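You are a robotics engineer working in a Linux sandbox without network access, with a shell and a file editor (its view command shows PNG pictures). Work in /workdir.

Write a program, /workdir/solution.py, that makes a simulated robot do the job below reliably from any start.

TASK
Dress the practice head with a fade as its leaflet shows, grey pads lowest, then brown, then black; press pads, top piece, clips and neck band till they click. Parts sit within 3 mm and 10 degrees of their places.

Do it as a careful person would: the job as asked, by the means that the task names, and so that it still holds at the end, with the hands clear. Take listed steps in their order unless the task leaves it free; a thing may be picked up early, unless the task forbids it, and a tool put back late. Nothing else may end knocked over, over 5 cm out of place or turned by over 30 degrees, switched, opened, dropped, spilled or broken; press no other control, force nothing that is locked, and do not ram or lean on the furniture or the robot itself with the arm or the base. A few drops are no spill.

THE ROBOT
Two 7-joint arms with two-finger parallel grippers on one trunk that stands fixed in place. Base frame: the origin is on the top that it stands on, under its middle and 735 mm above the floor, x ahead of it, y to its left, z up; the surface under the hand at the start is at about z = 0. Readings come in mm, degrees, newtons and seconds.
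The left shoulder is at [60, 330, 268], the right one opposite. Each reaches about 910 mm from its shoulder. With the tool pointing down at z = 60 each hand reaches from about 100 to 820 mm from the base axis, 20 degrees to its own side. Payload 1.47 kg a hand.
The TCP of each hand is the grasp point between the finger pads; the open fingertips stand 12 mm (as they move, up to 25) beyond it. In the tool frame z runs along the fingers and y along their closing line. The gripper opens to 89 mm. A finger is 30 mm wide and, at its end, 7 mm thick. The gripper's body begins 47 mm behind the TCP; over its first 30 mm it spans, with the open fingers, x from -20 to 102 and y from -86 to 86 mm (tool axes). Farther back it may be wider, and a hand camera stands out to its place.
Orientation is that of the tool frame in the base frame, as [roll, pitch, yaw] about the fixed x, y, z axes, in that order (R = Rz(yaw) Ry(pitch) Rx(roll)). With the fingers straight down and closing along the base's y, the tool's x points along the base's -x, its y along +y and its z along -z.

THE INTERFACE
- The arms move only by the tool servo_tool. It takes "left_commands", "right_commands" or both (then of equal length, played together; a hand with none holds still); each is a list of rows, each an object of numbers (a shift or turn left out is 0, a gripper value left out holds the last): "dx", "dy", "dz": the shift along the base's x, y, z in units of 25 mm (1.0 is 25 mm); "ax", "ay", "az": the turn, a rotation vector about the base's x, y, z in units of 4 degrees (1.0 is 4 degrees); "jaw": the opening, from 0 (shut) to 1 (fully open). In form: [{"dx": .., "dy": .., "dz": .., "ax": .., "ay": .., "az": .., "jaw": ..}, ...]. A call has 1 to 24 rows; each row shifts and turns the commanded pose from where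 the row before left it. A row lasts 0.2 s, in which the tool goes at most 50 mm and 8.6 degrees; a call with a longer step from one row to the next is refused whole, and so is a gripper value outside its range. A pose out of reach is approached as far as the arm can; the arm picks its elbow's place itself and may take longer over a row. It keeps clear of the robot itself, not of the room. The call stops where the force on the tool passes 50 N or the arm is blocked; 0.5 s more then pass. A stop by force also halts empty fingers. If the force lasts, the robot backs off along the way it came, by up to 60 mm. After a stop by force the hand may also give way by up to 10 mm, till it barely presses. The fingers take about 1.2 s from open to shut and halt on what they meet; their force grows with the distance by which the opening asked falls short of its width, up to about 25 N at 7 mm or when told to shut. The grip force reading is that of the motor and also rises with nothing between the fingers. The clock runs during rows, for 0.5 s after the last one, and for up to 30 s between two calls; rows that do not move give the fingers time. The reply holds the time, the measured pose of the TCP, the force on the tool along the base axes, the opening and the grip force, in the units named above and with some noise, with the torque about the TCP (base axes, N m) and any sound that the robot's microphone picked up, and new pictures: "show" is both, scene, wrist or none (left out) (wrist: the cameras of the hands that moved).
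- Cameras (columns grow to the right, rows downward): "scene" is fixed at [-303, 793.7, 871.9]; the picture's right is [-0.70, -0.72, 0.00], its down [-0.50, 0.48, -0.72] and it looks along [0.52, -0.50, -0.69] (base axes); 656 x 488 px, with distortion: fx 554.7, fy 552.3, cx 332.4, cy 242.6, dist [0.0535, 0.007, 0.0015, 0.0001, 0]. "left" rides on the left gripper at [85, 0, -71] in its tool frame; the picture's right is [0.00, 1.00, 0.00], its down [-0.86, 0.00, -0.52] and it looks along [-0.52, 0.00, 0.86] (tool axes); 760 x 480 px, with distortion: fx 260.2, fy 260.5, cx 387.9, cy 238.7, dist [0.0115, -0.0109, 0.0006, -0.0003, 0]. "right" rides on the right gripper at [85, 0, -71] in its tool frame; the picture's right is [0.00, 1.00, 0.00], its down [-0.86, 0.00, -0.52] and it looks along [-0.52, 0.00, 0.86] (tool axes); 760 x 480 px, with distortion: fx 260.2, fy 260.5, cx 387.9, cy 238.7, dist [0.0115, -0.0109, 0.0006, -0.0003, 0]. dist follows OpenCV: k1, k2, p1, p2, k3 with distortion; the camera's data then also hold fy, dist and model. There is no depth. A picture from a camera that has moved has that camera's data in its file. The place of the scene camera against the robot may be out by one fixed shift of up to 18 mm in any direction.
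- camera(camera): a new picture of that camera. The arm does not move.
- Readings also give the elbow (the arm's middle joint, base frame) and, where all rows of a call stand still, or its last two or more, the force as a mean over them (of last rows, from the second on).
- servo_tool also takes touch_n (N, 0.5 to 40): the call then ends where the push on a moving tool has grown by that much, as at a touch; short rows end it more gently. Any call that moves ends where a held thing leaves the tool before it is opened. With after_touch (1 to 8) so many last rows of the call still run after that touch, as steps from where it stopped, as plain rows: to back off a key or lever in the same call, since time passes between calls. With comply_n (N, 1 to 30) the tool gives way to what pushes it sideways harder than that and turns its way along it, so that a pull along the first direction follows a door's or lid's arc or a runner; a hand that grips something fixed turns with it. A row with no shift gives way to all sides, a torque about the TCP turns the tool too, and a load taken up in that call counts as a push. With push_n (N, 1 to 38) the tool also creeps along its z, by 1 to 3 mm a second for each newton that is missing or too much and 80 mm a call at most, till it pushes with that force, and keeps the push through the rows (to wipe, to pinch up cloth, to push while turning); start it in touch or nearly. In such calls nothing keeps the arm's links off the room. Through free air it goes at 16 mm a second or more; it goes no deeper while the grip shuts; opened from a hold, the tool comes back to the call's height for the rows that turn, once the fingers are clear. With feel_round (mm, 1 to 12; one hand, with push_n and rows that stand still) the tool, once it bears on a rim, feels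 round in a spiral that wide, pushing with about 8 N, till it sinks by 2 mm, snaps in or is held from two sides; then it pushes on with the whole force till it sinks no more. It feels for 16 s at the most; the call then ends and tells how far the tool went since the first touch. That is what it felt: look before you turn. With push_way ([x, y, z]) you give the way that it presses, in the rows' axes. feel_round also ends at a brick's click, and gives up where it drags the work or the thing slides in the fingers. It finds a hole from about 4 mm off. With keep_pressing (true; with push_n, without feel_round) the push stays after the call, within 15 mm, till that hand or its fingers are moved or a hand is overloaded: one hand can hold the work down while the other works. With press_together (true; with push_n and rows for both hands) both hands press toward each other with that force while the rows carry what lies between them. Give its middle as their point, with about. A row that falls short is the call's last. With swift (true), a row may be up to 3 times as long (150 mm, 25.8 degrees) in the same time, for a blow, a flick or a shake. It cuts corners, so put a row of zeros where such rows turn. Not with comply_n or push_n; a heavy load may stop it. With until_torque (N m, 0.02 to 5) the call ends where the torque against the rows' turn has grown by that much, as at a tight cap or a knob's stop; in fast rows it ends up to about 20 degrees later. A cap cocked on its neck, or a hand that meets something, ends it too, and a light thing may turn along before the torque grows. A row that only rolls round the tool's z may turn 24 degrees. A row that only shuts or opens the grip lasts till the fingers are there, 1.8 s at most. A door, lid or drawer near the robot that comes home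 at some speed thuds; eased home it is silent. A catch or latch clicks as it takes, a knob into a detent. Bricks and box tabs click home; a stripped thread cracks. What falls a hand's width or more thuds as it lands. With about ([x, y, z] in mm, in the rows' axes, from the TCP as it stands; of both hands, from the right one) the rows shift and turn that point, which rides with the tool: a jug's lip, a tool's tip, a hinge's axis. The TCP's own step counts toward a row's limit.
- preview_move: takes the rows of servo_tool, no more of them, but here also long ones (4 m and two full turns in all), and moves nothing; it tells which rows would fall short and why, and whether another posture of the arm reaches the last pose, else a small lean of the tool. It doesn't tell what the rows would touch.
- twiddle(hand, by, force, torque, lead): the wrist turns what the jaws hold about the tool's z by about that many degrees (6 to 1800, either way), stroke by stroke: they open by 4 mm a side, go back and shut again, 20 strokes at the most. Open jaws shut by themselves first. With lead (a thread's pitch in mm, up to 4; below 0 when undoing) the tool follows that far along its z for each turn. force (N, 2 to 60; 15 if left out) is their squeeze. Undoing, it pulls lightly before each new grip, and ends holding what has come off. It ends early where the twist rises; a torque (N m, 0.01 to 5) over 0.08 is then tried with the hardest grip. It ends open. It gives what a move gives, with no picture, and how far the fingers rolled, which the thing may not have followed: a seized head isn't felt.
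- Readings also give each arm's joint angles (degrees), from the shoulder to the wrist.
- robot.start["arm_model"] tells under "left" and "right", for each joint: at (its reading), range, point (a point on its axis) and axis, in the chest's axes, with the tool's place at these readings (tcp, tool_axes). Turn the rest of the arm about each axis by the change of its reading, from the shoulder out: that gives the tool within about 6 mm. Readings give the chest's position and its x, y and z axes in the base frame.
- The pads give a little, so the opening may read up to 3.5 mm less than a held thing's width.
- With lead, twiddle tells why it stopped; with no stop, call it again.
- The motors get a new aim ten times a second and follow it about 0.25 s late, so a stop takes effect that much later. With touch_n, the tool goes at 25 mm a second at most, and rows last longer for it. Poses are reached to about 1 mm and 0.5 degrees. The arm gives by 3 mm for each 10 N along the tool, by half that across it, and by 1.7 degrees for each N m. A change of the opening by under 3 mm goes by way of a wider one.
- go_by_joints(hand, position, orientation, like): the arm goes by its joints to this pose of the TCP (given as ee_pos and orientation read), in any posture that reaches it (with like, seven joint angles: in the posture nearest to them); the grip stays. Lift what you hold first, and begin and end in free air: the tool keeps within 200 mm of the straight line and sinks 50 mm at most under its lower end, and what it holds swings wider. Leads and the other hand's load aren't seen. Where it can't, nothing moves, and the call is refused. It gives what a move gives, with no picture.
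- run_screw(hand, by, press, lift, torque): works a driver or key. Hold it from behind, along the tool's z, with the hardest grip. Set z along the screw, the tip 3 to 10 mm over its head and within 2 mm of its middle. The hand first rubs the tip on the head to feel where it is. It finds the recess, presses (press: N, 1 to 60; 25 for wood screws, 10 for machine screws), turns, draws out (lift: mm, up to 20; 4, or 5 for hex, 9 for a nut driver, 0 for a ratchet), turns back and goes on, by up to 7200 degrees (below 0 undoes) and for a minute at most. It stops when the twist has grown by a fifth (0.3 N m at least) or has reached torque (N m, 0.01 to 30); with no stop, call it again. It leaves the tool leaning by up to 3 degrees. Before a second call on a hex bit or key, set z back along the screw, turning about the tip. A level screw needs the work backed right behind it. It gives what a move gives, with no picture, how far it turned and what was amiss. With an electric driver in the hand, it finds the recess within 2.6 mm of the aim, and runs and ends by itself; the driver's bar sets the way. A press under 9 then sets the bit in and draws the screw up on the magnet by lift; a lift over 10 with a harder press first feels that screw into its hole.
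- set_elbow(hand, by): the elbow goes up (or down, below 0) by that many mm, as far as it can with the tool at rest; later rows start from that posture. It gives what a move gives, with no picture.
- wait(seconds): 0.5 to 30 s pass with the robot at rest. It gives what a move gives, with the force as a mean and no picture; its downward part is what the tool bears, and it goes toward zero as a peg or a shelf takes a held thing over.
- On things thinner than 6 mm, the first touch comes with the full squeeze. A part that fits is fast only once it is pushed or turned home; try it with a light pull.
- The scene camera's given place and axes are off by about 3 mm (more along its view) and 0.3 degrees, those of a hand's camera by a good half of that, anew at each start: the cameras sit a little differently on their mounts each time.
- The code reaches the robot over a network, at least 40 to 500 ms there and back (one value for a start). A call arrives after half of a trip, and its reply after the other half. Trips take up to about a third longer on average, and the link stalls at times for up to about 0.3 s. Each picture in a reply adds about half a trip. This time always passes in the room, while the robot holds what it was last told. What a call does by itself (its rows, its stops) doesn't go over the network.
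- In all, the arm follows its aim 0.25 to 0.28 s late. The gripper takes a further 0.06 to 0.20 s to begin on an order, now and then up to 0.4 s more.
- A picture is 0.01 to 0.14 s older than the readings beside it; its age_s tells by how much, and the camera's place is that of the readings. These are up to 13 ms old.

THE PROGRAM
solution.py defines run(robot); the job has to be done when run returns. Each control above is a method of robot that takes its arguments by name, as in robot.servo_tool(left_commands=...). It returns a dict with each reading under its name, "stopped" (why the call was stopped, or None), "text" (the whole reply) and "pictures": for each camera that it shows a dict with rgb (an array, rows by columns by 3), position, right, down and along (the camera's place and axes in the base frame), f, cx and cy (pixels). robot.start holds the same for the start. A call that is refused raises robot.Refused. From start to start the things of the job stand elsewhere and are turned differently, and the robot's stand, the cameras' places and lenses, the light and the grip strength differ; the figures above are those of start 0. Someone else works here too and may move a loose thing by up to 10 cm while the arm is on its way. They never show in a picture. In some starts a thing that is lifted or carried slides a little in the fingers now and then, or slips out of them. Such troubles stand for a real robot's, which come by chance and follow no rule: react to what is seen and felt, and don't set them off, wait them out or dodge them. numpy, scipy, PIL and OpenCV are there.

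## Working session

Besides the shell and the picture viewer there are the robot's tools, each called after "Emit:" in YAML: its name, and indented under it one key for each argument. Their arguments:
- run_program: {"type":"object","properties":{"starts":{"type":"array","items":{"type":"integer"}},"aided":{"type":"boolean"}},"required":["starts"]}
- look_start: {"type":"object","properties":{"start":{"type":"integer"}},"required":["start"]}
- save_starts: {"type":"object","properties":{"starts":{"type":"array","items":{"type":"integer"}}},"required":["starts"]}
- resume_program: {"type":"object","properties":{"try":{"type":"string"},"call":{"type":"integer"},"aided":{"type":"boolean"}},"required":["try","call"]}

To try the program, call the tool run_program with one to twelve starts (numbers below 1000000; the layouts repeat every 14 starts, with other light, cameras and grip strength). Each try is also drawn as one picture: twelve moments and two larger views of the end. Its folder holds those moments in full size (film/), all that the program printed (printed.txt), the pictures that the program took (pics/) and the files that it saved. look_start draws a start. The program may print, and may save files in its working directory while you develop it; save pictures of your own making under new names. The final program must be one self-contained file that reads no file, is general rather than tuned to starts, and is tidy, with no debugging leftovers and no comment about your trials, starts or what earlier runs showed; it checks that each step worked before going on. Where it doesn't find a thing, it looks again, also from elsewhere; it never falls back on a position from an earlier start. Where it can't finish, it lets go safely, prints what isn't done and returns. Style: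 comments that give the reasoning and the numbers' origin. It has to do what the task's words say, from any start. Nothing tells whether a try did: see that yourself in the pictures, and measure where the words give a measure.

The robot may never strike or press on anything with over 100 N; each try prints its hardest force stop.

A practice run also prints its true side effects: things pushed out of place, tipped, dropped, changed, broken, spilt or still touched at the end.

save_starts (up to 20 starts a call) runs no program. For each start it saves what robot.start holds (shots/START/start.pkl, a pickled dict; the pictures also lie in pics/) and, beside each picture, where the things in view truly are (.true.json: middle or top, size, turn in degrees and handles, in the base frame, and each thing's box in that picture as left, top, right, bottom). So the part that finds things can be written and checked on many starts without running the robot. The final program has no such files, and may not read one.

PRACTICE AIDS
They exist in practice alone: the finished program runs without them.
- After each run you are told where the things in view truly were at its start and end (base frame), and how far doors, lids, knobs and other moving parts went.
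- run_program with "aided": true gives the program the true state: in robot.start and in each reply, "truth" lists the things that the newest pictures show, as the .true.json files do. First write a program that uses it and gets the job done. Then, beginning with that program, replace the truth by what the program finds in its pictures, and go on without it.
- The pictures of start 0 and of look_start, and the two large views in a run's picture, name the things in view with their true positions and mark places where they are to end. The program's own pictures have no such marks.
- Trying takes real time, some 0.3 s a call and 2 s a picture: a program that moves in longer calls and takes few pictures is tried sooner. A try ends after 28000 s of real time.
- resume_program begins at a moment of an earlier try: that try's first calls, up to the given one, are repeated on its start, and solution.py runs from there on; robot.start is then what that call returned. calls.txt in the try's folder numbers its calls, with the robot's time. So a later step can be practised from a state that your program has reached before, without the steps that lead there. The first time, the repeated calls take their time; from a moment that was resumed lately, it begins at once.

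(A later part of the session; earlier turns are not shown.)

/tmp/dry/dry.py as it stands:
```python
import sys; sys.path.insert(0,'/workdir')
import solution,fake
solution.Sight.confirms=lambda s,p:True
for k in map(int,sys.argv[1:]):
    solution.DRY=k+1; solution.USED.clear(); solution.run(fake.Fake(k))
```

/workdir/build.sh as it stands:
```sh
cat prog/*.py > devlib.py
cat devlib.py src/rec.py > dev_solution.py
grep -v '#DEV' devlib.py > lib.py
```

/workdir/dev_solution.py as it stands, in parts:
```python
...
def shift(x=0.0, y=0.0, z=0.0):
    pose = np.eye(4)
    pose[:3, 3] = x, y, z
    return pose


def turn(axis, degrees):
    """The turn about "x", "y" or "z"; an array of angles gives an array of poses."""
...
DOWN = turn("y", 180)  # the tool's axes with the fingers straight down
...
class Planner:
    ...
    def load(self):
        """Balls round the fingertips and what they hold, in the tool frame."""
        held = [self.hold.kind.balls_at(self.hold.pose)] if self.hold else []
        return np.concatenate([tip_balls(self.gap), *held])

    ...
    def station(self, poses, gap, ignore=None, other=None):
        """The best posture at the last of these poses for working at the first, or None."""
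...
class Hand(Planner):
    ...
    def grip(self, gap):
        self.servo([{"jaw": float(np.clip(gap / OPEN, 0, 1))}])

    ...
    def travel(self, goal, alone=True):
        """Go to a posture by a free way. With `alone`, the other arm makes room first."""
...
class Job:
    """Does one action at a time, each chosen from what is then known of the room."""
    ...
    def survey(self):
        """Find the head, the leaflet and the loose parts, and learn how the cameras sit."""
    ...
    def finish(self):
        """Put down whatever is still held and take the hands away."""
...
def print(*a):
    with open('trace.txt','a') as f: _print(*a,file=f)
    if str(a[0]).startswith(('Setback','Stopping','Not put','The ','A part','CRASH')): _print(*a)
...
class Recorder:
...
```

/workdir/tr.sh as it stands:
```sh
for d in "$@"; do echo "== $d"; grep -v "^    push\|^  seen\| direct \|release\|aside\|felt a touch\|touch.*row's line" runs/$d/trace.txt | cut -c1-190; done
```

```bash
cd /workdir && sh tr.sh 016_start4 | awk '!(/REFUSED/ && c++>6)' | head -70; sh tr.sh 016_start8 | head -24; grep -n "" runs/016_start8/calls.txt | sed -n 135,160p | cut -c1-250
```

```text
== 016_start4
right 4 [ 325.3 -104.8    0.8    0.     0.    -0.2] [-1.   0.3 -1.4 -0.1  0.2  0.2] 0.94
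left 4 [ 324.6 -104.8    0.4    0.     0.    -0.4] [1.7 0.8 1.7 0.1 0.2 0.1] 0.93
head [ 324.6 -104.8    0.4    0.     0.    -0.4] leaflet [ 444.6 -354.8    0.     0.     0.    -0.4] parts 13
    REFUSED 72 go_by_joints it found no way there; nothing moved [-44.  -9. 137. 115. -41.  80.  22.] [ 194. -105.  249.]
    REFUSED 74 go_by_joints it found no way there; nothing moved [-44.  -9. 137. 115. -41.  80.  22.] [ 194. -105.  249.]
    REFUSED 75 go_by_joints it found no way there; nothing moved [-18.  -3. 109. 118. -31.  69.  51.] [ 153. -121.  237.]
grey left RELAY w 43 lean 0 cost 0 merit -25 [544.3 -68.1   7.6] t 167.9 call 86
grey left RELAY w 43 lean 0 cost 0 merit -15 [543.7 -66.9   7.6] t 177.9 call 93
    REFUSED 126 go_by_joints it found no way there; nothing moved [  63.  -15.   23.  149.   90.  -20. -108.] [249.  78. 245.]
    REFUSED 128 go_by_joints it found no way there; nothing moved [  63.  -15.   23.  149.   90.  -20. -108.] [249.  78. 245.]
    REFUSED 164 go_by_joints it found no way there; nothing moved [  8. -41.  52.   5.  15. 120.  38.] [-263. -144.  755.]
    REFUSED 165 go_by_joints it found no way there; nothing moved [ 18. -29.  46.  31.   4. 116.  28.] [-39. -76. 789.]
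Setback: the right arm refused the way.
POSTURE [ 37.9 -59.8  80.   75.4   1.7 121.8  57.1] [ 33.8 -72.3  67.5  75.1  11.7 123.1  45.1]
   home -0.4
    # 240 servo_tool heard: pop
   home 0.0
    # 258 servo_tool left hand out of reach, approached as far as the arm can: row 4 (row 4: the arm would meet the robot's body; short by 5.0 mm and 0.0 degrees)
    # 260 servo_tool left hand out of reach, approached as far as the arm can: row 1 (row 1: the arm would meet the robot's body; short by 13.0 mm and 0.0 degrees)
Setback: the fingers met something on their way to the black pad.
    # 269 servo_tool left hand out of reach, approached as far as the arm can: row 2 (row 2: the arm would meet the robot's body; short by 20.0 mm and 0.0 degrees)
    # 271 servo_tool left hand out of reach, approached as far as the arm can: row 1 (row 1: the arm would meet the robot's body; short by 4.0 mm and 0.0 degrees)
Setback: the fingers met something on their way to the black pad.
    # 283 servo_tool left hand out of reach, approached as far as the arm can: row 5 (row 5: the arm would meet the robot's body; short by 5.0 mm and 0.0 degrees)
    # 285 servo_tool left hand out of reach, approached as far as the arm can: row 2 (row 2: the arm would meet the robot's body; short by 5.0 mm and 0.0 degrees)
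Setback: the fingers met something on their way to the black pad.
    # 294 servo_tool left hand out of reach, approached as far as the arm can: row 2 (row 2: the arm would meet the robot's body; short by 20.0 mm and 0.0 degrees)
    # 296 servo_tool left hand out of reach, approached as far as the arm can: row 1 (row 1: the arm would meet the robot's body; short by 5.0 mm and 0.0 degrees)
Setback: the fingers met something on their way to the black pad.
    # 304 servo_tool left hand out of reach, approached as far as the arm can: row 2 (row 2: the arm would meet the robot's body; short by 17.0 mm and 0.0 degrees)
    # 306 servo_tool left hand out of reach, approached as far as the arm can: row 1 (row 1: the arm would meet the robot's body; short by 5.0 mm and 0.0 degrees)
Setback: the fingers met something on their way to the black pad.
    # 318 servo_tool left hand out of reach, approached as far as the arm can: row 6 (row 6: the arm would meet the robot's body; short by 5.0 mm and 0.0 degrees)
Setback: the fingers met something on their way to the black pad.
    # 328 servo_tool left hand out of reach, approached as far as the arm can: row 2 (row 2: the arm would meet the robot's body; short by 20.0 mm and 0.0 degrees)
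    # 330 servo_tool left hand out of reach, approached as far as the arm can: row 1 (row 1: the arm would meet the robot's body; short by 5.0 mm and 0.0 degrees)
Setback: the fingers met something on their way to the black pad.
Stopping: dev.
Not put on: black pad, black pad, black pad, top piece, orange clip, pink clip, neck band.
== 016_start8
right 4 [375.4 -54.8   0.7   0.    0.    0.1] [ 0.3  0.2 -1.2  0.1  0.  -0. ] 0.95
left 4 [374.9 -55.4   0.5   0.    0.   -0.1] [ 1.1  0.3 -4.2  0.   0.1  0. ] 0.95
head [374.9 -55.4   0.5   0.    0.   -0.1] leaflet [ 490.9 -233.4    0.     0.     0.    -0.1] parts 13
    REFUSED 94 go_by_joints it found no way there; nothing moved [-17. -12.  91. 148.  48.  20. -58.] [201.  72.  85.]
    REFUSED 98 go_by_joints it found no way there; nothing moved [ 34. -49.  47. 159. 125. -15.  -6.] [284. -48. 308.]
   home -0.4
    REFUSED 152 go_by_joints it found no way there; nothing moved [120.  19. -33. 117.  -1.  42.  63.] [ 99. 205. 125.]
    REFUSED 154 go_by_joints it found no way there; nothing moved [120.  19. -33. 117.  -1.  42.  63.] [ 99. 205. 125.]
    REFUSED 156 go_by_joints it found no way there; nothing moved [120.  19. -33. 117.  -1.  42.  63.] [ 99. 205. 125.]
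    REFUSED 158 go_by_joints it found no way there; nothing moved [120.  19. -33. 117.  -1.  42.  63.] [ 99. 205. 125.]
    REFUSED 159 go_by_joints it found no way there; nothing moved [120.  19. -33. 117.  -1.  42.  63.] [ 99. 205. 125.]
    REFUSED 160 go_by_joints it found no way there; nothing moved [112.  17. -26. 117.   1.  43.  58.] [100. 199. 123.]
    REFUSED 162 go_by_joints it found no way there; nothing moved [112.  17. -26. 117.   1.  43.  58.] [100. 199. 123.]
    REFUSED 163 go_by_joints it found no way there; nothing moved [109.  17. -22. 117.   1.  43.  57.] [100. 197. 122.]
    REFUSED 164 go_by_joints it found no way there; nothing moved [120.  19. -33. 117.  -1.  42.  63.] [ 99. 205. 125.]
    REFUSED 165 go_by_joints it found no way there; nothing moved [113.  17. -26. 117.   0.  43.  59.] [100. 200. 122.]
    REFUSED 166 go_by_joints it found no way there; nothing moved [109.  17. -23. 117.   0.  43.  57.] [100. 198. 122.]
    REFUSED 168 go_by_joints it found no way there; nothing moved [109.  17. -23. 117.   0.  43.  57.] [100. 198. 122.]
    REFUSED 169 go_by_joints it found no way there; nothing moved [120.  19. -33. 117.  -1.  42.  63.] [ 99. 205. 125.]
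    REFUSED 170 go_by_joints it found no way there; nothing moved [113.  18. -26. 117.  -0.  43.  60.] [100. 200. 121.]
    REFUSED 171 go_by_joints it found no way there; nothing moved [109.  17. -23. 117.  -0.  43.  58.] [100. 197. 120.]
    REFUSED 173 go_by_joints it found no way there; nothing moved [109.  17. -23. 117.  -0.  43.  58.] [100. 197. 120.]
Setback: the right arm refused the way.
135:135 260.2 s servo_tool
136:136 261.8 s servo_tool
137:137 265.2 s servo_tool
138:138 266.4 s servo_tool
139:139 268.3 s servo_tool
140:140 272.1 s go_by_joints
141:141 275.0 s go_by_joints
142:142 276.7 s go_by_joints
143:143 279.2 s go_by_joints
144:144 281.8 s go_by_joints
145:145 283.9 s servo_tool
146:146 284.0 s camera
147:147 287.0 s servo_tool
148:148 288.9 s go_by_joints
149:149 290.9 s go_by_joints
150:150 292.8 s go_by_joints
151:151 294.1 s go_by_joints
152:152 295.2 s go_by_joints
153:153 296.4 s go_by_joints
154:154 297.9 s go_by_joints
155:155 299.1 s go_by_joints
156:156 300.6 s servo_tool
157:157 303.7 s go_by_joints
158:158 305.3 s go_by_joints
159:159 306.4 s go_by_joints
160:160 307.7 s go_by_joints
```

```bash
cd /workdir && sed -n 1,95p runs/016_start4/trace.txt | cut -c1-200
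```

```text
right 4 [ 325.3 -104.8    0.8    0.     0.    -0.2] [-1.   0.3 -1.4 -0.1  0.2  0.2] 0.94
left 4 [ 324.6 -104.8    0.4    0.     0.    -0.4] [1.7 0.8 1.7 0.1 0.2 0.1] 0.93
head [ 324.6 -104.8    0.4    0.     0.    -0.4] leaflet [ 444.6 -354.8    0.     0.     0.    -0.4] parts 13
grey right direct w 43 lean 0 cost 0 merit -21 [358.4 204.7   7.6] t 37.5 call 21
  seen [357.5 201.8   7.6] 9 ov 0.89 fit 0.83 lead 0.23 moved 3 1 ERR [ 0.4 -0.5] -1 028_measure
grey right direct w 43 lean 0 cost 0 merit -13 [357.5 201.8   7.6] t 73.9 call 28
    push 6.7 1.1N fast 0 [ 0.1 -0.1] [ 1.3 -0.4]
    push 6.7 2.9N fast 0 [0.2 0. ] [-1.4  0.1]
    push 6.6 2.4N fast 0 [0.2 0.1] [-3.1 -0.3]
    push 3.6 0.4N fast 0 [0.2 0. ] [-1.9 -1.9]
    push 3.0 2.1N fast 0 [0.1 0. ] [-2.5 -1.6]
    push 2.9 3.1N fast 0 [0.2 0.1] [-3.7 -2.5]
    push 1.9 2.9N fast 1 [-0.5 -0.1] [-0.1 -2. ]
    release p=[ 0.5 -0.1 -1.1] F=[ 1.6 -2.1  3. ] gap=42.8
grey left direct w 43 lean -12 cost 7 merit -27 [  32.1 -177.5    7.6] t 112.8 call 51
  seen [  34.6 -178.8    7.6] 49 ov 0.87 fit 0.82 lead 0.22 moved 3 3 ERR [-0.1  0.2] 0 063_measure
grey left direct w 43 lean -12 cost 7 merit -19 [  34.6 -178.8    7.6] t 136.3 call 63
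    REFUSED 72 go_by_joints it found no way there; nothing moved [-44.  -9. 137. 115. -41.  80.  22.] [ 194. -105.  249.]
    REFUSED 74 go_by_joints it found no way there; nothing moved [-44.  -9. 137. 115. -41.  80.  22.] [ 194. -105.  249.]
    REFUSED 75 go_by_joints it found no way there; nothing moved [-18.  -3. 109. 118. -31.  69.  51.] [ 153. -121.  237.]
    push 3.1 -1.1N fast 2 [-0.4  0.4] [1.3 2.8]
    release p=[ 0.3 -0.4  0.1] F=[ 1.4 -2.7 -1.8] gap=42.7
grey left RELAY w 43 lean 0 cost 0 merit -25 [544.3 -68.1   7.6] t 167.9 call 86
  seen [543.7 -66.9   7.6] -140 ov 0.85 fit 0.83 lead 0.26 moved 1 0 ERR [ 0.2 -0.5] -0 093_measure
grey left RELAY w 43 lean 0 cost 0 merit -15 [543.7 -66.9   7.6] t 177.9 call 93
  aside -12.0 [340.  181.7   4.2   1.3   0.    0. ]
grey right direct w 43 lean -36 cost 22 merit -56 [340.  180.    7.6] t 210.8 call 110
  seen [341.3 178.8   7.6] -0 ov 0.88 fit 0.83 lead 0.25 moved 2 0 ERR [ 0.3 -0.4] -0 117_measure
grey right direct w 43 lean -36 cost 22 merit -47 [341.3 178.8   7.6] t 225.1 call 117
    REFUSED 126 go_by_joints it found no way there; nothing moved [  63.  -15.   23.  149.   90.  -20. -108.] [249.  78. 245.]
    REFUSED 128 go_by_joints it found no way there; nothing moved [  63.  -15.   23.  149.   90.  -20. -108.] [249.  78. 245.]
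    push 2.4 -0.5N fast 3 [-1.7  0.3] [-0.2  1.8]
    release p=[ 0.2  0.2 -0.6] F=[ 0.3  1.7 -0.1] gap=42.9
brown right direct w 47 lean 0 cost 0 merit -14 [250.4  84.    9.9] t 263.6 call 140
  seen [252.2  85.3   9.9] 60 ov 0.89 fit 0.71 lead 1.00 moved 2 0 ERR [ 0.8 -0.9] -1 144_measure
brown right direct w 47 lean 0 cost 0 merit -6 [252.2  85.3   9.9] t 271.3 call 144
    push 2.0 -2.3N fast 4 [ 0.5 -0.3] [ 4.  -0.1]
    release p=[-0.5 -0.2 -1. ] F=[-4.  -0.5 -2.2] gap=46.6
brown right direct w 47 lean -12 cost 7 merit -20 [ 26.3 105.2   9.9] t 300.8 call 162
    REFUSED 164 go_by_joints it found no way there; nothing moved [  8. -41.  52.   5.  15. 120.  38.] [-263. -144.  755.]
    REFUSED 165 go_by_joints it found no way there; nothing moved [ 18. -29.  46.  31.   4. 116.  28.] [-39. -76. 789.]
    REFUSED 167 go_by_joints it found no way there; nothing moved [ 18. -29.  46.  31.   4. 116.  28.] [-39. -76. 789.]
    REFUSED 168 go_by_joints it found no way there; nothing moved [ 30. -48.  46.  44.  -1. 112.  37.] [-174. -133.  745.]
    REFUSED 169 go_by_joints it found no way there; nothing moved [ 26. -36.  43.  45.  -0. 112.  29.] [-58. -78. 760.]
    REFUSED 171 go_by_joints it found no way there; nothing moved [ 26. -36.  43.  45.  -0. 112.  29.] [-58. -78. 760.]
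    REFUSED 172 go_by_joints it found no way there; nothing moved [ 25. -34.  42.  45.   1. 112.  27.] [-27. -66. 759.]
    REFUSED 173 go_by_joints it found no way there; nothing moved [  9. -60.  33.  40.  14.  98.  14.] [-236.  -92.  787.]
    REFUSED 174 go_by_joints it found no way there; nothing moved [ 17. -46.  37.  43.   8. 105.  19.] [-103.  -85.  795.]
    REFUSED 175 go_by_joints it found no way there; nothing moved [ 20. -38.  39.  44.   5. 108.  22.] [-45. -73. 781.]
    REFUSED 176 go_by_joints it found no way there; nothing moved [ 22. -35.  40.  45.   3. 110.  23.] [-20. -64. 770.]
    REFUSED 179 go_by_joints it found no way there; nothing moved [-17. -88.  80. 104.  64. 105. 104.] [ 13. 121. 109.]
    REFUSED 181 go_by_joints it found no way there; nothing moved [-17. -88.  80. 104.  64. 105. 104.] [ 13. 121. 109.]
    REFUSED 183 go_by_joints it found no way there; nothing moved [-17. -88.  80. 104.  64. 105. 104.] [ 13. 121. 109.]
    REFUSED 185 go_by_joints it found no way there; nothing moved [-17. -88.  80. 104.  64. 105. 104.] [ 13. 121. 109.]
Setback: the right arm refused the way.
brown right direct w 47 lean -12 cost 7 merit -20 [ 26.3 105.2   9.9] t 317.1 call 185
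POSTURE [ 37.9 -59.8  80.   75.4   1.7 121.8  57.1] [ 33.8 -72.3  67.5  75.1  11.7 123.1  45.1]
  seen [ 26.1 104.    9.9] 34 ov 0.90 fit 0.50 lead 1.00 moved 1 5 ERR [ 0.  -0.1] 176 192_measure
brown right direct w 47 lean -12 cost 7 merit -14 [ 26.1 104.    9.9] t 331.8 call 192
    push -0.4 1.3N fast 4 [-0.2 -0.1] [-3.7  0.3]
    release p=[ 0.4 -0.1  0.3] F=[3.1 0.5 0.9] gap=47.4
    push 5.6 1.9N fast 5 [-0.4 -1. ] [-1.7  0.2]
   home -0.4
brown right direct w 47 lean 0 cost 0 merit -43 [ 216.2 -272.1    9.9] t 370.6 call 213
  seen [ 214.6 -273.5    9.9] 117 ov 0.82 fit 0.66 lead 1.00 moved 2 1 ERR [-0.7 -0.3] 179 216_measure
brown right direct w 47 lean 0 cost 0 merit -36 [ 214.6 -273.5    9.9] t 376.7 call 216
    push 6.1 -0.2N fast 5 [0.4 0.2] [0.2 0.1]
    push 5.7 1.3N fast 5 [0.2 0.2] [ 2.4 -0.7]
    push 4.4 1.0N fast 5 [0.5 0.5] [ 2.4 -1.8]
    push 3.0 1.0N fast 5 [0.3 0.2] [ 4.  -0.2]
    push 2.4 4.5N fast 5 [ 0.4 -0. ] [ 3.6 -1. ]
    push 2.2 6.6N fast 6 [ 0.5 -0.1] [ 3.9 -0.6]
    release p=[ 0.7 -0.  -0.8] F=[ 2.4 -1.1  5. ] gap=46.8
    # 240 servo_tool heard: pop
    push 6.0 -0.4N fast 6 [ 0.3 -0.6] [0.1 0.1]
   home 0.0
black left direct w 48.5 lean 0 cost 0 merit -39 [195.  278.2  10.3] t 421.9 call 245
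  seen [192.2 275.9  10.3] -101 ov 0.85 fit 0.69 lead 0.17 moved 4 1 ERR [ 0.4 -1.6] -1 251_measure
black left direct w 48.5 lean 0 cost 0 merit -32 [192.2 275.9  10.3] t 434.4 call 251
    # 258 servo_tool left hand out of reach, approached as far as the arm can: row 4 (row 4: the arm would meet the robot's body; short by 5.0 mm and 0.0 degrees)
    # 260 servo_tool left hand out of reach, approached as far as the arm can: row 1 (row 1: the arm would meet the robot's body; short by 13.0 mm and 0.0 degrees)
Setback: the fingers met something on their way to the black pad.
black left direct w 48.5 lean 0 cost 0 merit -40 [192.2 275.9  10.3] t 453.4 call 261
  seen [191.9 276.1  10.3] -102 ov 0.86 fit 0.48 lead 0.16 moved 0 0 ERR [ 0.3 -1.9] -2 265_measure
black left direct w 48.5 lean 0 cost 0 merit -33 [191.9 276.1  10.3] t 460.4 call 265
    # 269 servo_tool left hand out of reach, approached as far as the arm can: row 2 (row 2: the arm would meet the robot's body; short by 20.0 mm and 0.0 degrees)
    # 271 servo_tool left hand out of reach, approached as far as the arm can: row 1 (row 1: the arm would meet the robot's body; short by 4.0 mm and 0.0 degrees)
Setback: the fingers met something on their way to the black pad.
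black left direct w 48.5 lean 0 cost 0 merit -41 [191.9 276.1  10.3] t 472.7 call 273
  seen [192.3 276.2  10.3] -101 ov 0.86 fit 0.62 lead 0.18 moved 0 0 ERR [ 0.2 -1.5] -1 277_measure
black left direct w 48.5 lean 0 cost 0 merit -32 [192.3 276.2  10.3] t 478.7 call 277
    # 283 servo_tool left hand out of reach, approached as far as the arm can: row 5 (row 5: the arm would meet the robot's body; short by 5.0 mm and 0.0 degrees)
    # 285 servo_tool left hand out of reach, approached as far as the arm can: row 2 (row 2: the arm would meet the robot's body; short by 5.0 mm and 0.0 degrees)
Setback: the fingers met something on their way to the black pad.
black left direct w 48.5 lean 0 cost 0 merit -40 [192.3 276.2  10.3] t 494.0 call 286
```

```bash
cd /workdir && cat dev.py; cat dry.py; ls runs/016_start4 | head -70 | tr '\n' ' '
```

```text
from devlib import *
import pickle,time,geo
from scipy.optimize import least_squares
np.set_printoptions(precision=2,suppress=True,linewidth=200)
def outline_ix(view,W,spacing=2.):
    """outline with linear weights on flattened corners"""
    # trick: recover (piece,a,b,share) by tagging
    flat=view.project(W); origin,far=flat.min((0,1))-3,flat.max((0,1))+3; zoom=4.
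    mask=np.zeros(np.ceil((far-origin)*zoom).astype(int)[::-1],np.uint8); edges=[]
    for index,corners in enumerate(flat):
        hull=cv2.convexHull(corners.astype(np.float32),returnPoints=False).ravel()
        cv2.fillConvexPoly(mask,np.round((corners[hull]-origin)*zoom).astype(np.int32),1)
        edges.append(np.c_[np.full(len(hull),index),hull,np.roll(hull,-1)])
    piece,a,b=np.concatenate(edges).T; way=flat[piece,b]-flat[piece,a]; ends=np.cumsum(norm(way,axis=1)); marks=np.arange(spacing/2,ends[-1],spacing); edge=np.searchsorted(ends,marks)
    piece,a,b,way=piece[edge],a[edge],b[edge],way[edge]; length=norm(way,axis=1,keepdims=True); share=1-(ends[edge]-marks)[:,None]/length; normals=way[:,::-1]*[1,-1]/length
    beyond=np.round((flat[piece,a]+share*way-origin)*zoom+1.8*normals).astype(int); free=mask[beyond[:,1],beyond[:,0]]==0
    piece,a,b,share=piece[free],a[free],b[free],share[free]
    return (lambda W:W[piece,a]*(1-share)+W[piece,b]*share),normals[free]
def shapefit(V,model,x,find,spread,Ls=(7,5,4,3,3,3)):
    """model(x,i)->world pieces for view i"""
    x=np.array(x,float); x0=x.copy()
    for L in Ls:
        O=[]
        for i,v in enumerate(V):
            W=model(x,i); g,n=outline_ix(v,W); uv=v.project(g(W)); t=find(v,uv,n,L); ok=np.isfinite(t)&(sample(v.own_hand(),uv[None],1)[0]==0); O.append((i,v,g,ok,uv+n*t[:,None],n))
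        res=lambda d:np.concatenate([((v.project(g(model(x0+d,i)))-q)*n).sum(1)[ok] for i,v,g,ok,q,n in O])
        x=x0+adjust(res,x-x0,np.array(spread,float),L/6)
    print(x,'med',np.median(abs(res(x-x0))).round(2)); return x,O
def crop(v,pts,extra=None,sz=420,gamma=.6,margin=20,text=None):
    c=(pts.min(0)+pts.max(0))/2; S=sz/(np.ptp(pts,axis=0).max()+margin)
    M=np.array([[S,0,sz/2-c[0]*S],[0,S,sz/2-c[1]*S]]); im=cv2.warpAffine(v.rgb[...,::-1].copy(),M,(sz,sz),flags=cv2.INTER_CUBIC); im=(255*(im.clip(0,255)/255)**gamma).astype(np.uint8)
    for u in pts: cv2.circle(im,tuple(np.round(M@[*u,1]).astype(int).tolist()),1 if sz>250 else 0,(0,0,255),-1)
    if extra is not None:
        for u in extra: cv2.circle(im,tuple(np.round(M@[*u,1]).astype(int).tolist()),0,(0,255,0),-1)
    if text: cv2.putText(im,text,(3,12),0,.4,(0,255,255),1)
    return im
def sheet(ims,cols=4,out='v/a.jpg'):
    ims=list(ims)
    while len(ims)%cols: ims.append(ims[0]*0)
    cv2.imwrite(out,np.vstack([np.hstack(ims[i:i+cols]) for i in range(0,len(ims),cols)]))
def cells(G): return np.array([G[i:i+2,j:j+2].reshape(8,3) for i in range(G.shape[0]-1) for j in range(G.shape[1]-1)])
NAMES={'stubble pad':'grey','short hair pad':'brown','long hair pad':'black','top hair piece':'top','orange claw clip':'orange','pink claw clip':'pink','neck band':'band'}
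def truth_part(t):
    k=KINDS[NAMES[t['name']]]; p=turn('z',t['yaw'])@k.lying; c=carry(p,(k.low+k.high)/2)
    return Part(k,shift(t['centre'][0]-c[0],t['centre'][1]-c[1])@p)
def mkview(P,skew=None):
    v=View(P,P['skew'] if skew is None else skew,P['gap']); v.P=P; return v
CENTRE={'grey':(0,-1.9,2.4),'brown':(0,0,4.6),'black':(0,1.9,7),'top':(0,17.4,4.6),'orange':(0,0,1.7),'pink':(0,0,1.7),'band':(0,0,-23.6)}
def truth_part(t):
    k=KINDS[NAMES[t['name']]]; p=turn('z',t['yaw'])@k.lying; c=carry(p,CENTRE[k.name])
    return Part(k,shift(t['centre'][0]-c[0],t['centre'][1]-c[1])@p)
def arms_of(s,gap=88):
    out=[]
    for h in HANDS:
        a=Arm(s,h); c,r=a.balls(np.array(s[h+'_joint angles'])*a.sign,hand_balls(gap)); out.append(np.c_[c[0],r])
    return out
def err(p,truth):
    T=[truth_part(t) for t in truth if NAMES.get(t['name'])==p.kind.name]
    if not T: return np.full(3,999.)
    t=min(T,key=lambda t:norm(t.pose[:3,3]-p.pose[:3,3])); e=carry(inverse(t.pose),p.pose[:3,3]); a=wrap(heading(p.pose)-heading(t.pose))
    if p.kind.symmetric: a=wrap(2*a)/2
    return np.r_[e[:2],a]
import glob
def run_dir(n): return glob.glob('/workdir/runs/%03d_start%s'%(int(str(n).split('.')[0]),(str(n)+'.*').split('.')[1]))[0]
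def views(n,only=''):
    d=run_dir(n); out={}
    for P in pickle.load(open(d+'/log.pkl','rb')):
        if re.search(only,P['name']):
            P['rgb']=cv2.imread(f"{d}/{P['name']}.png")[...,::-1].copy(); v=View(P,P['skew'],P['gap'],P['arms']); v.P=P; v.tag=P['name']; out[P['name']]=v
    return out
def room_of(v):
    r=Room(); r.head,r.leaflet=v.P['head'],v.P['leaflet']; r.parts=[Part(ALL[n],p) for n,p in v.P['parts']]; r.fallen=v.P.get('fallen',{}); return r
def drawn(u,kind,pose,sz=250,text=None,margin=20):
    return crop(u,u.project(carry(pose,outline(u,kind.pieces,pose,3)[0])),sz=sz,text=text or u.tag,margin=margin)
def planners(v,k=0):
    s=pickle.load(open(f'/workdir/shots/{k}/start.pkl','rb')); room=room_of(v); H=[Planner(s,n,room) for n in HANDS]; H[0].other,H[1].other=H[1],H[0]
    for h,q in zip(H,v.P['joints']): h.joints=q; h.head=room.head; h.gap=88
    return room,H
def tkind(t):
    n=NAMES[t['name']]; a=t.get('tilt',0)
    if a<30: return KINDS[n]
    K=[k for k in OVERTURNED if k.name==n and abs(np.degrees(np.arccos(k.turned[2,2]))-a)<25]
    return K[0] if K else None
def kname(k): return k.name+{1:'',0:'/side',-1:'/over'}[round(k.turned[2,2])] if k else 'odd'
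def judge(p,truth):
    c=carry(p.pose@p.kind.turned,CENTRE[p.kind.name]); T=[t for t in truth if t['name'] in NAMES]
    if not T: return None,999,0
    t=min(T,key=lambda t:norm((t['centre']-c)[:2])); return tkind(t),norm((t['centre']-c)[:2]),t
ALL={kname(k):k for k in [*KINDS.values(),*OVERTURNED]}
"""kinematic dry run: python dry.py slipprob shuffle k..."""
import sys,os,pickle,time,numpy as np
sys.path.insert(0,'/workdir'); os.makedirs('/tmp/dry/%d'%os.getpid(),exist_ok=True); os.chdir('/tmp/dry/%d'%os.getpid())
import dev_solution as S, fake, dev
from dev_solution import shift,turn,carry,inverse,norm,Part,KINDS,OVERTURNED,apart
H=pickle.load(open('/workdir/heads.pkl','rb')); LF=pickle.load(open('/workdir/leaflets.pkl','rb'))
class W: pass
def free(p):
    r=S.Room(); r.head,r.leaflet=W.head,W.leaf; c=p.pieces.reshape(-1,3)[::5]
    return r.fixed_distance(c).min()>3 and r.inside(c).min()>10 and all(q.distance(c).min()>3 for q in W.parts) and (norm(abs(c[:,:2])-[60,330],axis=1)>75).all()
class F(fake.Fake):
    def camera(s,camera):
        T=s.arm[camera].frames(s.q[camera])[0,7]@S.MOUNT; P=dict(s.start['pictures'][camera]); P.update(position=T[:3,3],right=T[:3,0],down=T[:3,1],along=T[:3,2]); W.pics+=1
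        return {'pictures':{camera:P}}
    def servo_tool(s,**kw):
        try: r=super().servo_tool(**kw); r['text']=''
        except AssertionError: r=s.reply('out of reach'); W.log.append('OUT OF REACH')
        return r
    def go_by_joints(s,hand,**kw):
        r=super().go_by_joints(hand,**kw); h=W.job.hands[hand=='right']
        if h.hold and W.rng.random()<W.slip:
            K=[k for k in [*KINDS.values(),*OVERTURNED] if k.name==h.hold.kind.name]; k=K[W.rng.integers(len(K))]; a=W.rng.random(); at=a*h.pose[:3,3]+(1-a)*np.array(kw['position'])
            for i in range(999):
                p=Part(k,k.lying_at(at+W.rng.normal(0,30+3*i,3),W.rng.uniform(0,360)))
                if free(p) and norm(p.place[:2]-W.head[:2,3])>100: break
            W.parts.append(p); r['text']=r['stopped']='the held thing left the tool'; s.gap[hand]=0; W.log.append('drop %s %s'%(S.kname(k),carry(inverse(W.head),p.place)[:2].round()))
        return r
class Sight:
    def __init__(s,view,room): s.view=view; s.open=S.table_in(view,room)
    def vis(s,p):
        m=s.view.shadow(p.pieces)>0; u=s.view.project(p.place); return m.sum()>60 and (m&s.open).sum()>.75*m.sum() and 15<u[0]<745 and 15<u[1]<465
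    def shows(s,p): return not s.vis(p) or any(norm(q.place-p.place)<15 for q in W.parts)
    def confirms(s,p,w): W.parts=[q for q in W.parts if norm(q.place-p.place)>1]; return True
    def parts(s):
        out=[]
        for q in W.parts:
            if s.vis(q): p=Part(q.kind,q.pose,1.2-norm(q.place-s.view.place)/2000); p.overlap=p.fit=p.lead=.8; out.append(p)
        return out
S.Sight=Sight; S.spot_head=lambda v:W.head if len(v)>2 or W.k%14 not in(1,9) else None; S.spot_leaflet=lambda v,h:W.leaf; S.measure_head=lambda v,h:(h,np.eye(4),.9)
S.Hold.update=lambda s,v:None; S.dev_error=lambda *a:''; S.st=lambda *a:0
def keep(s,hand,view,reply): view.tag=''; W.job=s.job; return view
S.Recorder.keep=keep
_c=S.Hand.close_on
def close_on(s,g): W.robot.width=g.width; return _c(s,g)
S.Hand.close_on=close_on
_p=S.put_down
def put_down(h,p,j): _p(h,p,j); W.parts.append(Part(p.kind,p.pose)); W.relay+=1
S.put_down=put_down
def push_to(h,goal,n,l):
    h.move((goal,3))
    if not h.hold or h.hold.kind.name not in('brown','black'): h.room.listen({'text':'heard: snap'})
    return 6
S.push_to=push_to
S._print=lambda *a,file=None: print(*a,file=file) if file else W.log.append(' '.join(map(str,a)))
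for k in map(int,sys.argv[3:]):
    W.k=k; W.rng=np.random.default_rng(k); W.slip=float(sys.argv[1]); W.head=shift(*H[k%14][0][:2,3]); W.leaf=LF[k%14]; W.log=[]; W.pics=W.relay=0
    T=[dev.truth_part(t) for t in H[k%14][1] if t['name'] in dev.NAMES]; W.parts=[Part(KINDS[p.kind.name],p.pose) for p in T]
    if int(sys.argv[2]): W.parts=[]
    for kind in sorted([s.kind for s in S.STEPS],key=lambda k:k.name!='top'):
        while sum(p.kind is kind for p in W.parts)<sum(s.kind is kind for s in S.STEPS):
            j=W.rng.integers(14); c=[t['centre'] for t in H[j][1] if dev.NAMES.get(t['name'])==kind.name]
            if not c: continue
            at=c[W.rng.integers(len(c))]+(W.head[:3,3]-H[j][0][:3,3])+W.rng.normal(0,30,3); p=Part(kind,kind.lying_at(at,W.rng.uniform(0,360)))
            if free(p) and all(norm(q.place-p.place)>68 for q in W.parts) and norm(at[:2]-W.head[:2,3])>108 and at[0]>20: W.parts.append(p)
    W.robot=F(k%14); t=time.time(); open('trace.txt','w'); S.run(W.robot); os.system('cp trace.txt /tmp/dry/t%d.txt'%k)
    pickle.dump((W.head,W.leaf,[(S.kname(p.kind),p.pose) for p in W.parts]),open('/tmp/dry/w%d.pkl'%k,'wb'))
    L=[x for i,x in enumerate(W.log) if x not in W.log[:i] and 'slipped' not in x and not x.startswith('Not put')]
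    print(k,'cpu %.0f calls %d pics %d relays %d'%(time.time()-t,W.robot.n,W.pics,W.relay),' | '.join(L)[-700:],flush=True)
000_left.png 000_right.png 004_calibrate.png 006_calibrate.png 008_calibrate.png 010_calibrate.png 015_calibrate.png 017_calibrate.png 019_calibrate.png 021_calibrate.png 028_measure.png 032_pick_up.png 035_pick_up.png 038_carry_to.png 041_set_on.png 063_measure.png 067_pick_up.png 070_pick_up.png 079_carry_to.png 082_set_on.png 093_measure.png 098_pick_up.png 101_pick_up.png 106_put_down.png 117_measure.png 121_pick_up.png 124_pick_up.png 133_carry_to.png 136_set_on.png 144_measure.png 148_pick_up.png 151_pick_up.png 155_carry_to.png 158_set_on.png 192_measure.png 196_pick_up.png 199_pick_up.png 202_carry_to.png 205_set_on.png 216_measure.png 221_pick_up.png 224_pick_up.png 228_carry_to.png 231_set_on.png 251_measure.png 257_pick_up.png 265_measure.png 270_pick_up.png 277_measure.png 282_pick_up.png 290_measure.png 295_pick_up.png 301_measure.png 305_pick_up.png 312_measure.png 317_pick_up.png 324_measure.png 329_pick_up.png calls.txt film film.png log.pkl pics printed.txt solution.py trace.txt 
```

```bash
cd /workdir && cat > src/selfc.py <<'EOF'

def run(robot):
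    robot=Recorder(robot); job=Job(robot); robot.job=job; job.survey()
    rng=np.random.default_rng(1); out=[]
    for hand in job.hands:
        s=np.sign(hand.arm.base[1,3]); n=0; tries=0
        while n<22 and tries<400:
            tries+=1
            what=('own','other','mast')[n%3]
            c={'own':np.array([60,330*s]),'other':np.array([60,-330*s]),'mast':np.array([0,0.])}[what]
            a=rng.uniform(-110,110) if what=='own' else rng.uniform(0,100)*s
            z=rng.choice([110,130,160,220,300,420]); r=rng.uniform(200,260)
            pose=shift(c[0]+r*np.cos(np.radians(a)),c[1]+r*np.sin(np.radians(a)),z)@turn('z',rng.uniform(0,360))@turn('y',rng.choice([0,0,15,35]))@turn('z',rng.uniform(0,360))@DOWN
            st_=hand.station([pose],60)
            if not st_ or st_.merit<-20: continue
            try:
                hand.grip(rng.choice([20,60])); hand.travel(st_.joints)
            except Trouble as e: print('Setback',e); continue
            n+=1
            for k in range(7):
                tgt=np.r_[c+rng.normal(0,25,2),np.clip(z+rng.normal(-30,70),10,600)]; way=tgt-hand.pose[:3,3]; N=24
                rows=[dict(zip(('dx','dy','dz'),(way/25/N).tolist()))]*N
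                try: rep=robot.robot.preview_move(**{hand.name+'_commands':rows})
                except robot.Refused as e: rep={'text':'REFUSED '+str(e)}
                out.append(dict(hand=hand.name,what=what,joints=hand.joints,other=hand.other.joints,gap=hand.gap,pose=hand.pose,way=way,rep={k:v for k,v in rep.items() if k!='pictures'}))
            pickle.dump(out,open('selfc.pkl','wb'))
    job.finish()
EOF
sh build.sh && cat dev_solution.py src/selfc.py > solution.py
```

```text
(no output)
```

Emit:
run_program:
  starts: [2]
  aided: true

```text
start 2: the program ran to its end; ended at 379 s after 463 calls; force stops 0; side effects: none; picture: runs/017_start2/film.png
truly, at the start (base frame, mm): stubble pad middle [85.0, 159.0, 7.0], turned 25.0 degrees; stubble pad middle [388.0, 425.0, 7.0], turned -44.0 degrees; stubble pad middle [411.0, -175.0, 7.0], turned -101.0 degrees; short hair pad middle [112.0, 470.0, 10.0], turned 63.0 degrees; short hair pad middle [230.0, 154.0, 10.0], turned -83.0 degrees; short hair pad middle [140.0, 23.0, 10.0], turned -76.0 degrees; long hair pad middle [268.0, 335.0, 11.0], turned -82.0 degrees; long hair pad middle [319.0, 167.0, 11.0], turned -101.0 degrees; long hair pad middle [167.0, -196.0, 11.0], turned -89.0 degrees; top hair piece middle [458.0, 232.0, 24.0], turned -86.0 degrees; orange claw clip middle [502.0, 107.0, 15.0], turned 158.0 degrees; pink claw clip middle [372.0, -72.0, 15.0], turned -48.0 degrees; neck band middle [440.0, -287.0, 28.0], turned -50.0 degrees
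truly, at the end (base frame, mm): stubble pad middle [85.0, 159.0, 7.0], turned 25.0 degrees; stubble pad middle [388.0, 425.0, 7.0], turned -44.0 degrees; stubble pad middle [411.0, -175.0, 7.0], turned -101.0 degrees; short hair pad middle [112.0, 470.0, 10.0], turned 63.0 degrees; short hair pad middle [230.0, 154.0, 10.0], turned -83.0 degrees; short hair pad middle [140.0, 23.0, 10.0], turned -76.0 degrees; long hair pad middle [268.0, 335.0, 11.0], turned -82.0 degrees; long hair pad middle [319.0, 167.0, 11.0], turned -101.0 degrees; long hair pad middle [167.0, -196.0, 11.0], turned -89.0 degrees; top hair piece middle [458.0, 232.0, 24.0], turned -86.0 degrees; orange claw clip middle [502.0, 107.0, 15.0], turned 158.0 degrees; pink claw clip middle [372.0, -72.0, 15.0], turned -48.0 degrees; neck band middle [440.0, -287.0, 28.0], turned -50.0 degrees
```

```bash
cd /workdir && cp dev_solution.py solution.py; grep -c . runs/017_start2/trace.txt; grep "REFUSED\|Setb" runs/017_start2/trace.txt | head -30; python -c "
import pickle
O=pickle.load(open('runs/017_start2/selfc.pkl','rb')); print(len(O))
for o in O[:30:4]: print(o['hand'],o['what'],o['pose'][:3,3].round(),o['way'].round(),str(o['rep'])[:700]); print()
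"
```

```text
6
308
left own [268. 339. 300.] [-222.    6.   -4.] {'stopped': None, 'text': "left hand would fall short: row 13, 14, 15, 16, 17, 18, 19, 20, 21, 22, 23, 24 (row 13: the arm would meet the robot's body; short by 9.0 mm and 0.0 degrees; no clear posture reaches the last pose from here)", 'left hand would fall short': "row 13, 14, 15, 16, 17, 18, 19, 20, 21, 22, 23, 24 (row 13: the arm would meet the robot's body; short by 9.0 mm and 0.0 degrees; no clear posture reaches the last pose from here)", 'truth': [{'name': 'stubble pad', 'centre': [85.0, 159.0, 7.0], 'size': [60.0, 43.0, 15.0], 'yaw': 25.0, 'tilt': 1, 'foot_top_z': [-1.0, 16.0]}, {'name': 'stubble pad', 'centre': [388.0, 425.0, 7.0], 'size': [60.0, 43.0, 15.0], 'yaw': -44.0, 'tilt': 

left own [268. 339. 300.] [-228.  -15.  -29.] {'stopped': None, 'text': "left hand would fall short: row 12, 13, 14, 15, 16, 17, 18, 19, 20, 21, 22, 23, 24 (row 12: the arm would meet the robot's body; short by 10.0 mm and 0.0 degrees; no clear posture reaches the last pose from here)", 'left hand would fall short': "row 12, 13, 14, 15, 16, 17, 18, 19, 20, 21, 22, 23, 24 (row 12: the arm would meet the robot's body; short by 10.0 mm and 0.0 degrees; no clear posture reaches the last pose from here)", 'truth': [{'name': 'stubble pad', 'centre': [85.0, 159.0, 7.0], 'size': [60.0, 43.0, 15.0], 'yaw': 25.0, 'tilt': 1, 'foot_top_z': [-1.0, 16.0]}, {'name': 'stubble pad', 'centre': [388.0, 425.0, 7.0], 'size': [60.0, 43.0, 15.0], 'yaw': -44.0

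left other [ 245. -232.  161.] [-169.  -82.  -66.] {'stopped': None, 'text': 'left hand would fall short: row 4, 5, 6, 7, 8, 9, 10, 11, 12, 13, 14, 15, 16, 17, 18, 19, 20, 21, 22, 23, 24 (row 4: the arm would meet the other arm; short by 4.0 mm and 0.0 degrees; no clear posture reaches the last pose from here)', 'left hand would fall short': 'row 4, 5, 6, 7, 8, 9, 10, 11, 12, 13, 14, 15, 16, 17, 18, 19, 20, 21, 22, 23, 24 (row 4: the arm would meet the other arm; short by 4.0 mm and 0.0 degrees; no clear posture reaches the last pose from here)', 'truth': [{'name': 'stubble pad', 'centre': [85.0, 159.0, 7.0], 'size': [60.0, 43.0, 15.0], 'yaw': 25.0, 'tilt': 1, 'foot_top_z': [-1.0, 16.0]}, {'name': 'stubble pad', 'centre': [388.0, 425.0, 7.0]

left other [ 245. -232.  161.] [-184. -111.   11.] {'stopped': None, 'text': 'left hand would fall short: row 3, 4, 5, 6, 7, 8, 9, 10, 11, 12, 13, 14, 15, 16, 17, 18, 19, 20, 21, 22, 23, 24 (row 3: the arm would meet the other arm; short by 7.0 mm and 0.0 degrees; no clear posture reaches the last pose from here)', 'left hand would fall short': 'row 3, 4, 5, 6, 7, 8, 9, 10, 11, 12, 13, 14, 15, 16, 17, 18, 19, 20, 21, 22, 23, 24 (row 3: the arm would meet the other arm; short by 7.0 mm and 0.0 degrees; no clear posture reaches the last pose from here)', 'truth': [{'name': 'stubble pad', 'centre': [85.0, 159.0, 7.0], 'size': [60.0, 43.0, 15.0], 'yaw': 25.0, 'tilt': 1, 'foot_top_z': [-1.0, 16.0]}, {'name': 'stubble pad', 'centre': [388.0, 425.0

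left mast [ 36. 206. 420.] [ -47. -187.  -17.] {'stopped': None, 'text': "left hand would fall short: row 18, 19, 20, 21, 22, 23, 24 (row 18: the arm would meet the robot's body; short by 4.0 mm and 0.0 degrees; no clear posture reaches the last pose from here; it does with the tool turned by [0.0, 30.0, -2.0] degrees about the base axes)", 'left hand would fall short': "row 18, 19, 20, 21, 22, 23, 24 (row 18: the arm would meet the robot's body; short by 4.0 mm and 0.0 degrees; no clear posture reaches the last pose from here; it does with the tool turned by [0.0, 30.0, -2.0] degrees about the base axes)", 'truth': [{'name': 'stubble pad', 'centre': [85.0, 159.0, 7.0], 'size': [60.0, 43.0, 15.0], 'yaw': 25.0, 'tilt': 1, 'foot_top_z': [-

left mast [ 36. 206. 420.] [ -29. -208.  -48.] {'stopped': None, 'text': "left hand would fall short: row 17, 18, 19, 20, 21, 22, 23, 24 (row 17: the arm would meet the robot's body; short by 3.0 mm and 0.0 degrees; no clear posture reaches the last pose from here; it does with the tool turned by [-17.0, 20.0, -14.0] degrees about the base axes)", 'left hand would fall short': "row 17, 18, 19, 20, 21, 22, 23, 24 (row 17: the arm would meet the robot's body; short by 3.0 mm and 0.0 degrees; no clear posture reaches the last pose from here; it does with the tool turned by [-17.0, 20.0, -14.0] degrees about the base axes)", 'truth': [{'name': 'stubble pad', 'centre': [85.0, 159.0, 7.0], 'size': [60.0, 43.0, 15.0], 'yaw': 25.0, 'tilt': 1, 'f

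left own [257. 268. 160.] [-153.   59.  -78.] {'stopped': None, 'text': "left hand would fall short: row 12, 13, 14, 15, 16, 17, 18, 19, 20, 21, 22, 23, 24 (row 12: the arm would meet the robot's body; short by 8.0 mm and 0.0 degrees; no clear posture reaches the last pose from here)", 'left hand would fall short': "row 12, 13, 14, 15, 16, 17, 18, 19, 20, 21, 22, 23, 24 (row 12: the arm would meet the robot's body; short by 8.0 mm and 0.0 degrees; no clear posture reaches the last pose from here)", 'truth': [{'name': 'stubble pad', 'centre': [85.0, 159.0, 7.0], 'size': [60.0, 43.0, 15.0], 'yaw': 25.0, 'tilt': 1, 'foot_top_z': [-1.0, 16.0]}, {'name': 'stubble pad', 'centre': [388.0, 425.0, 7.0], 'size': [60.0, 43.0, 15.0], 'yaw': -44.0, 

left other [  83. -109.  300.] [ -54. -207.  -89.] {'stopped': None, 'text': 'left hand would fall short: row 10, 11, 12, 13, 14, 15, 16, 17, 18, 19, 20, 21, 22, 23, 24 (row 10: the arm would meet the other arm; short by 7.0 mm and 0.0 degrees; no clear posture reaches the last pose from here)', 'left hand would fall short': 'row 10, 11, 12, 13, 14, 15, 16, 17, 18, 19, 20, 21, 22, 23, 24 (row 10: the arm would meet the other arm; short by 7.0 mm and 0.0 degrees; no clear posture reaches the last pose from here)', 'truth': [{'name': 'stubble pad', 'centre': [85.0, 159.0, 7.0], 'size': [60.0, 43.0, 15.0], 'yaw': 25.0, 'tilt': 1, 'foot_top_z': [-1.0, 16.0]}, {'name': 'stubble pad', 'centre': [388.0, 425.0, 7.0], 'size': [60.0, 43.0, 15.0], 'yaw
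```

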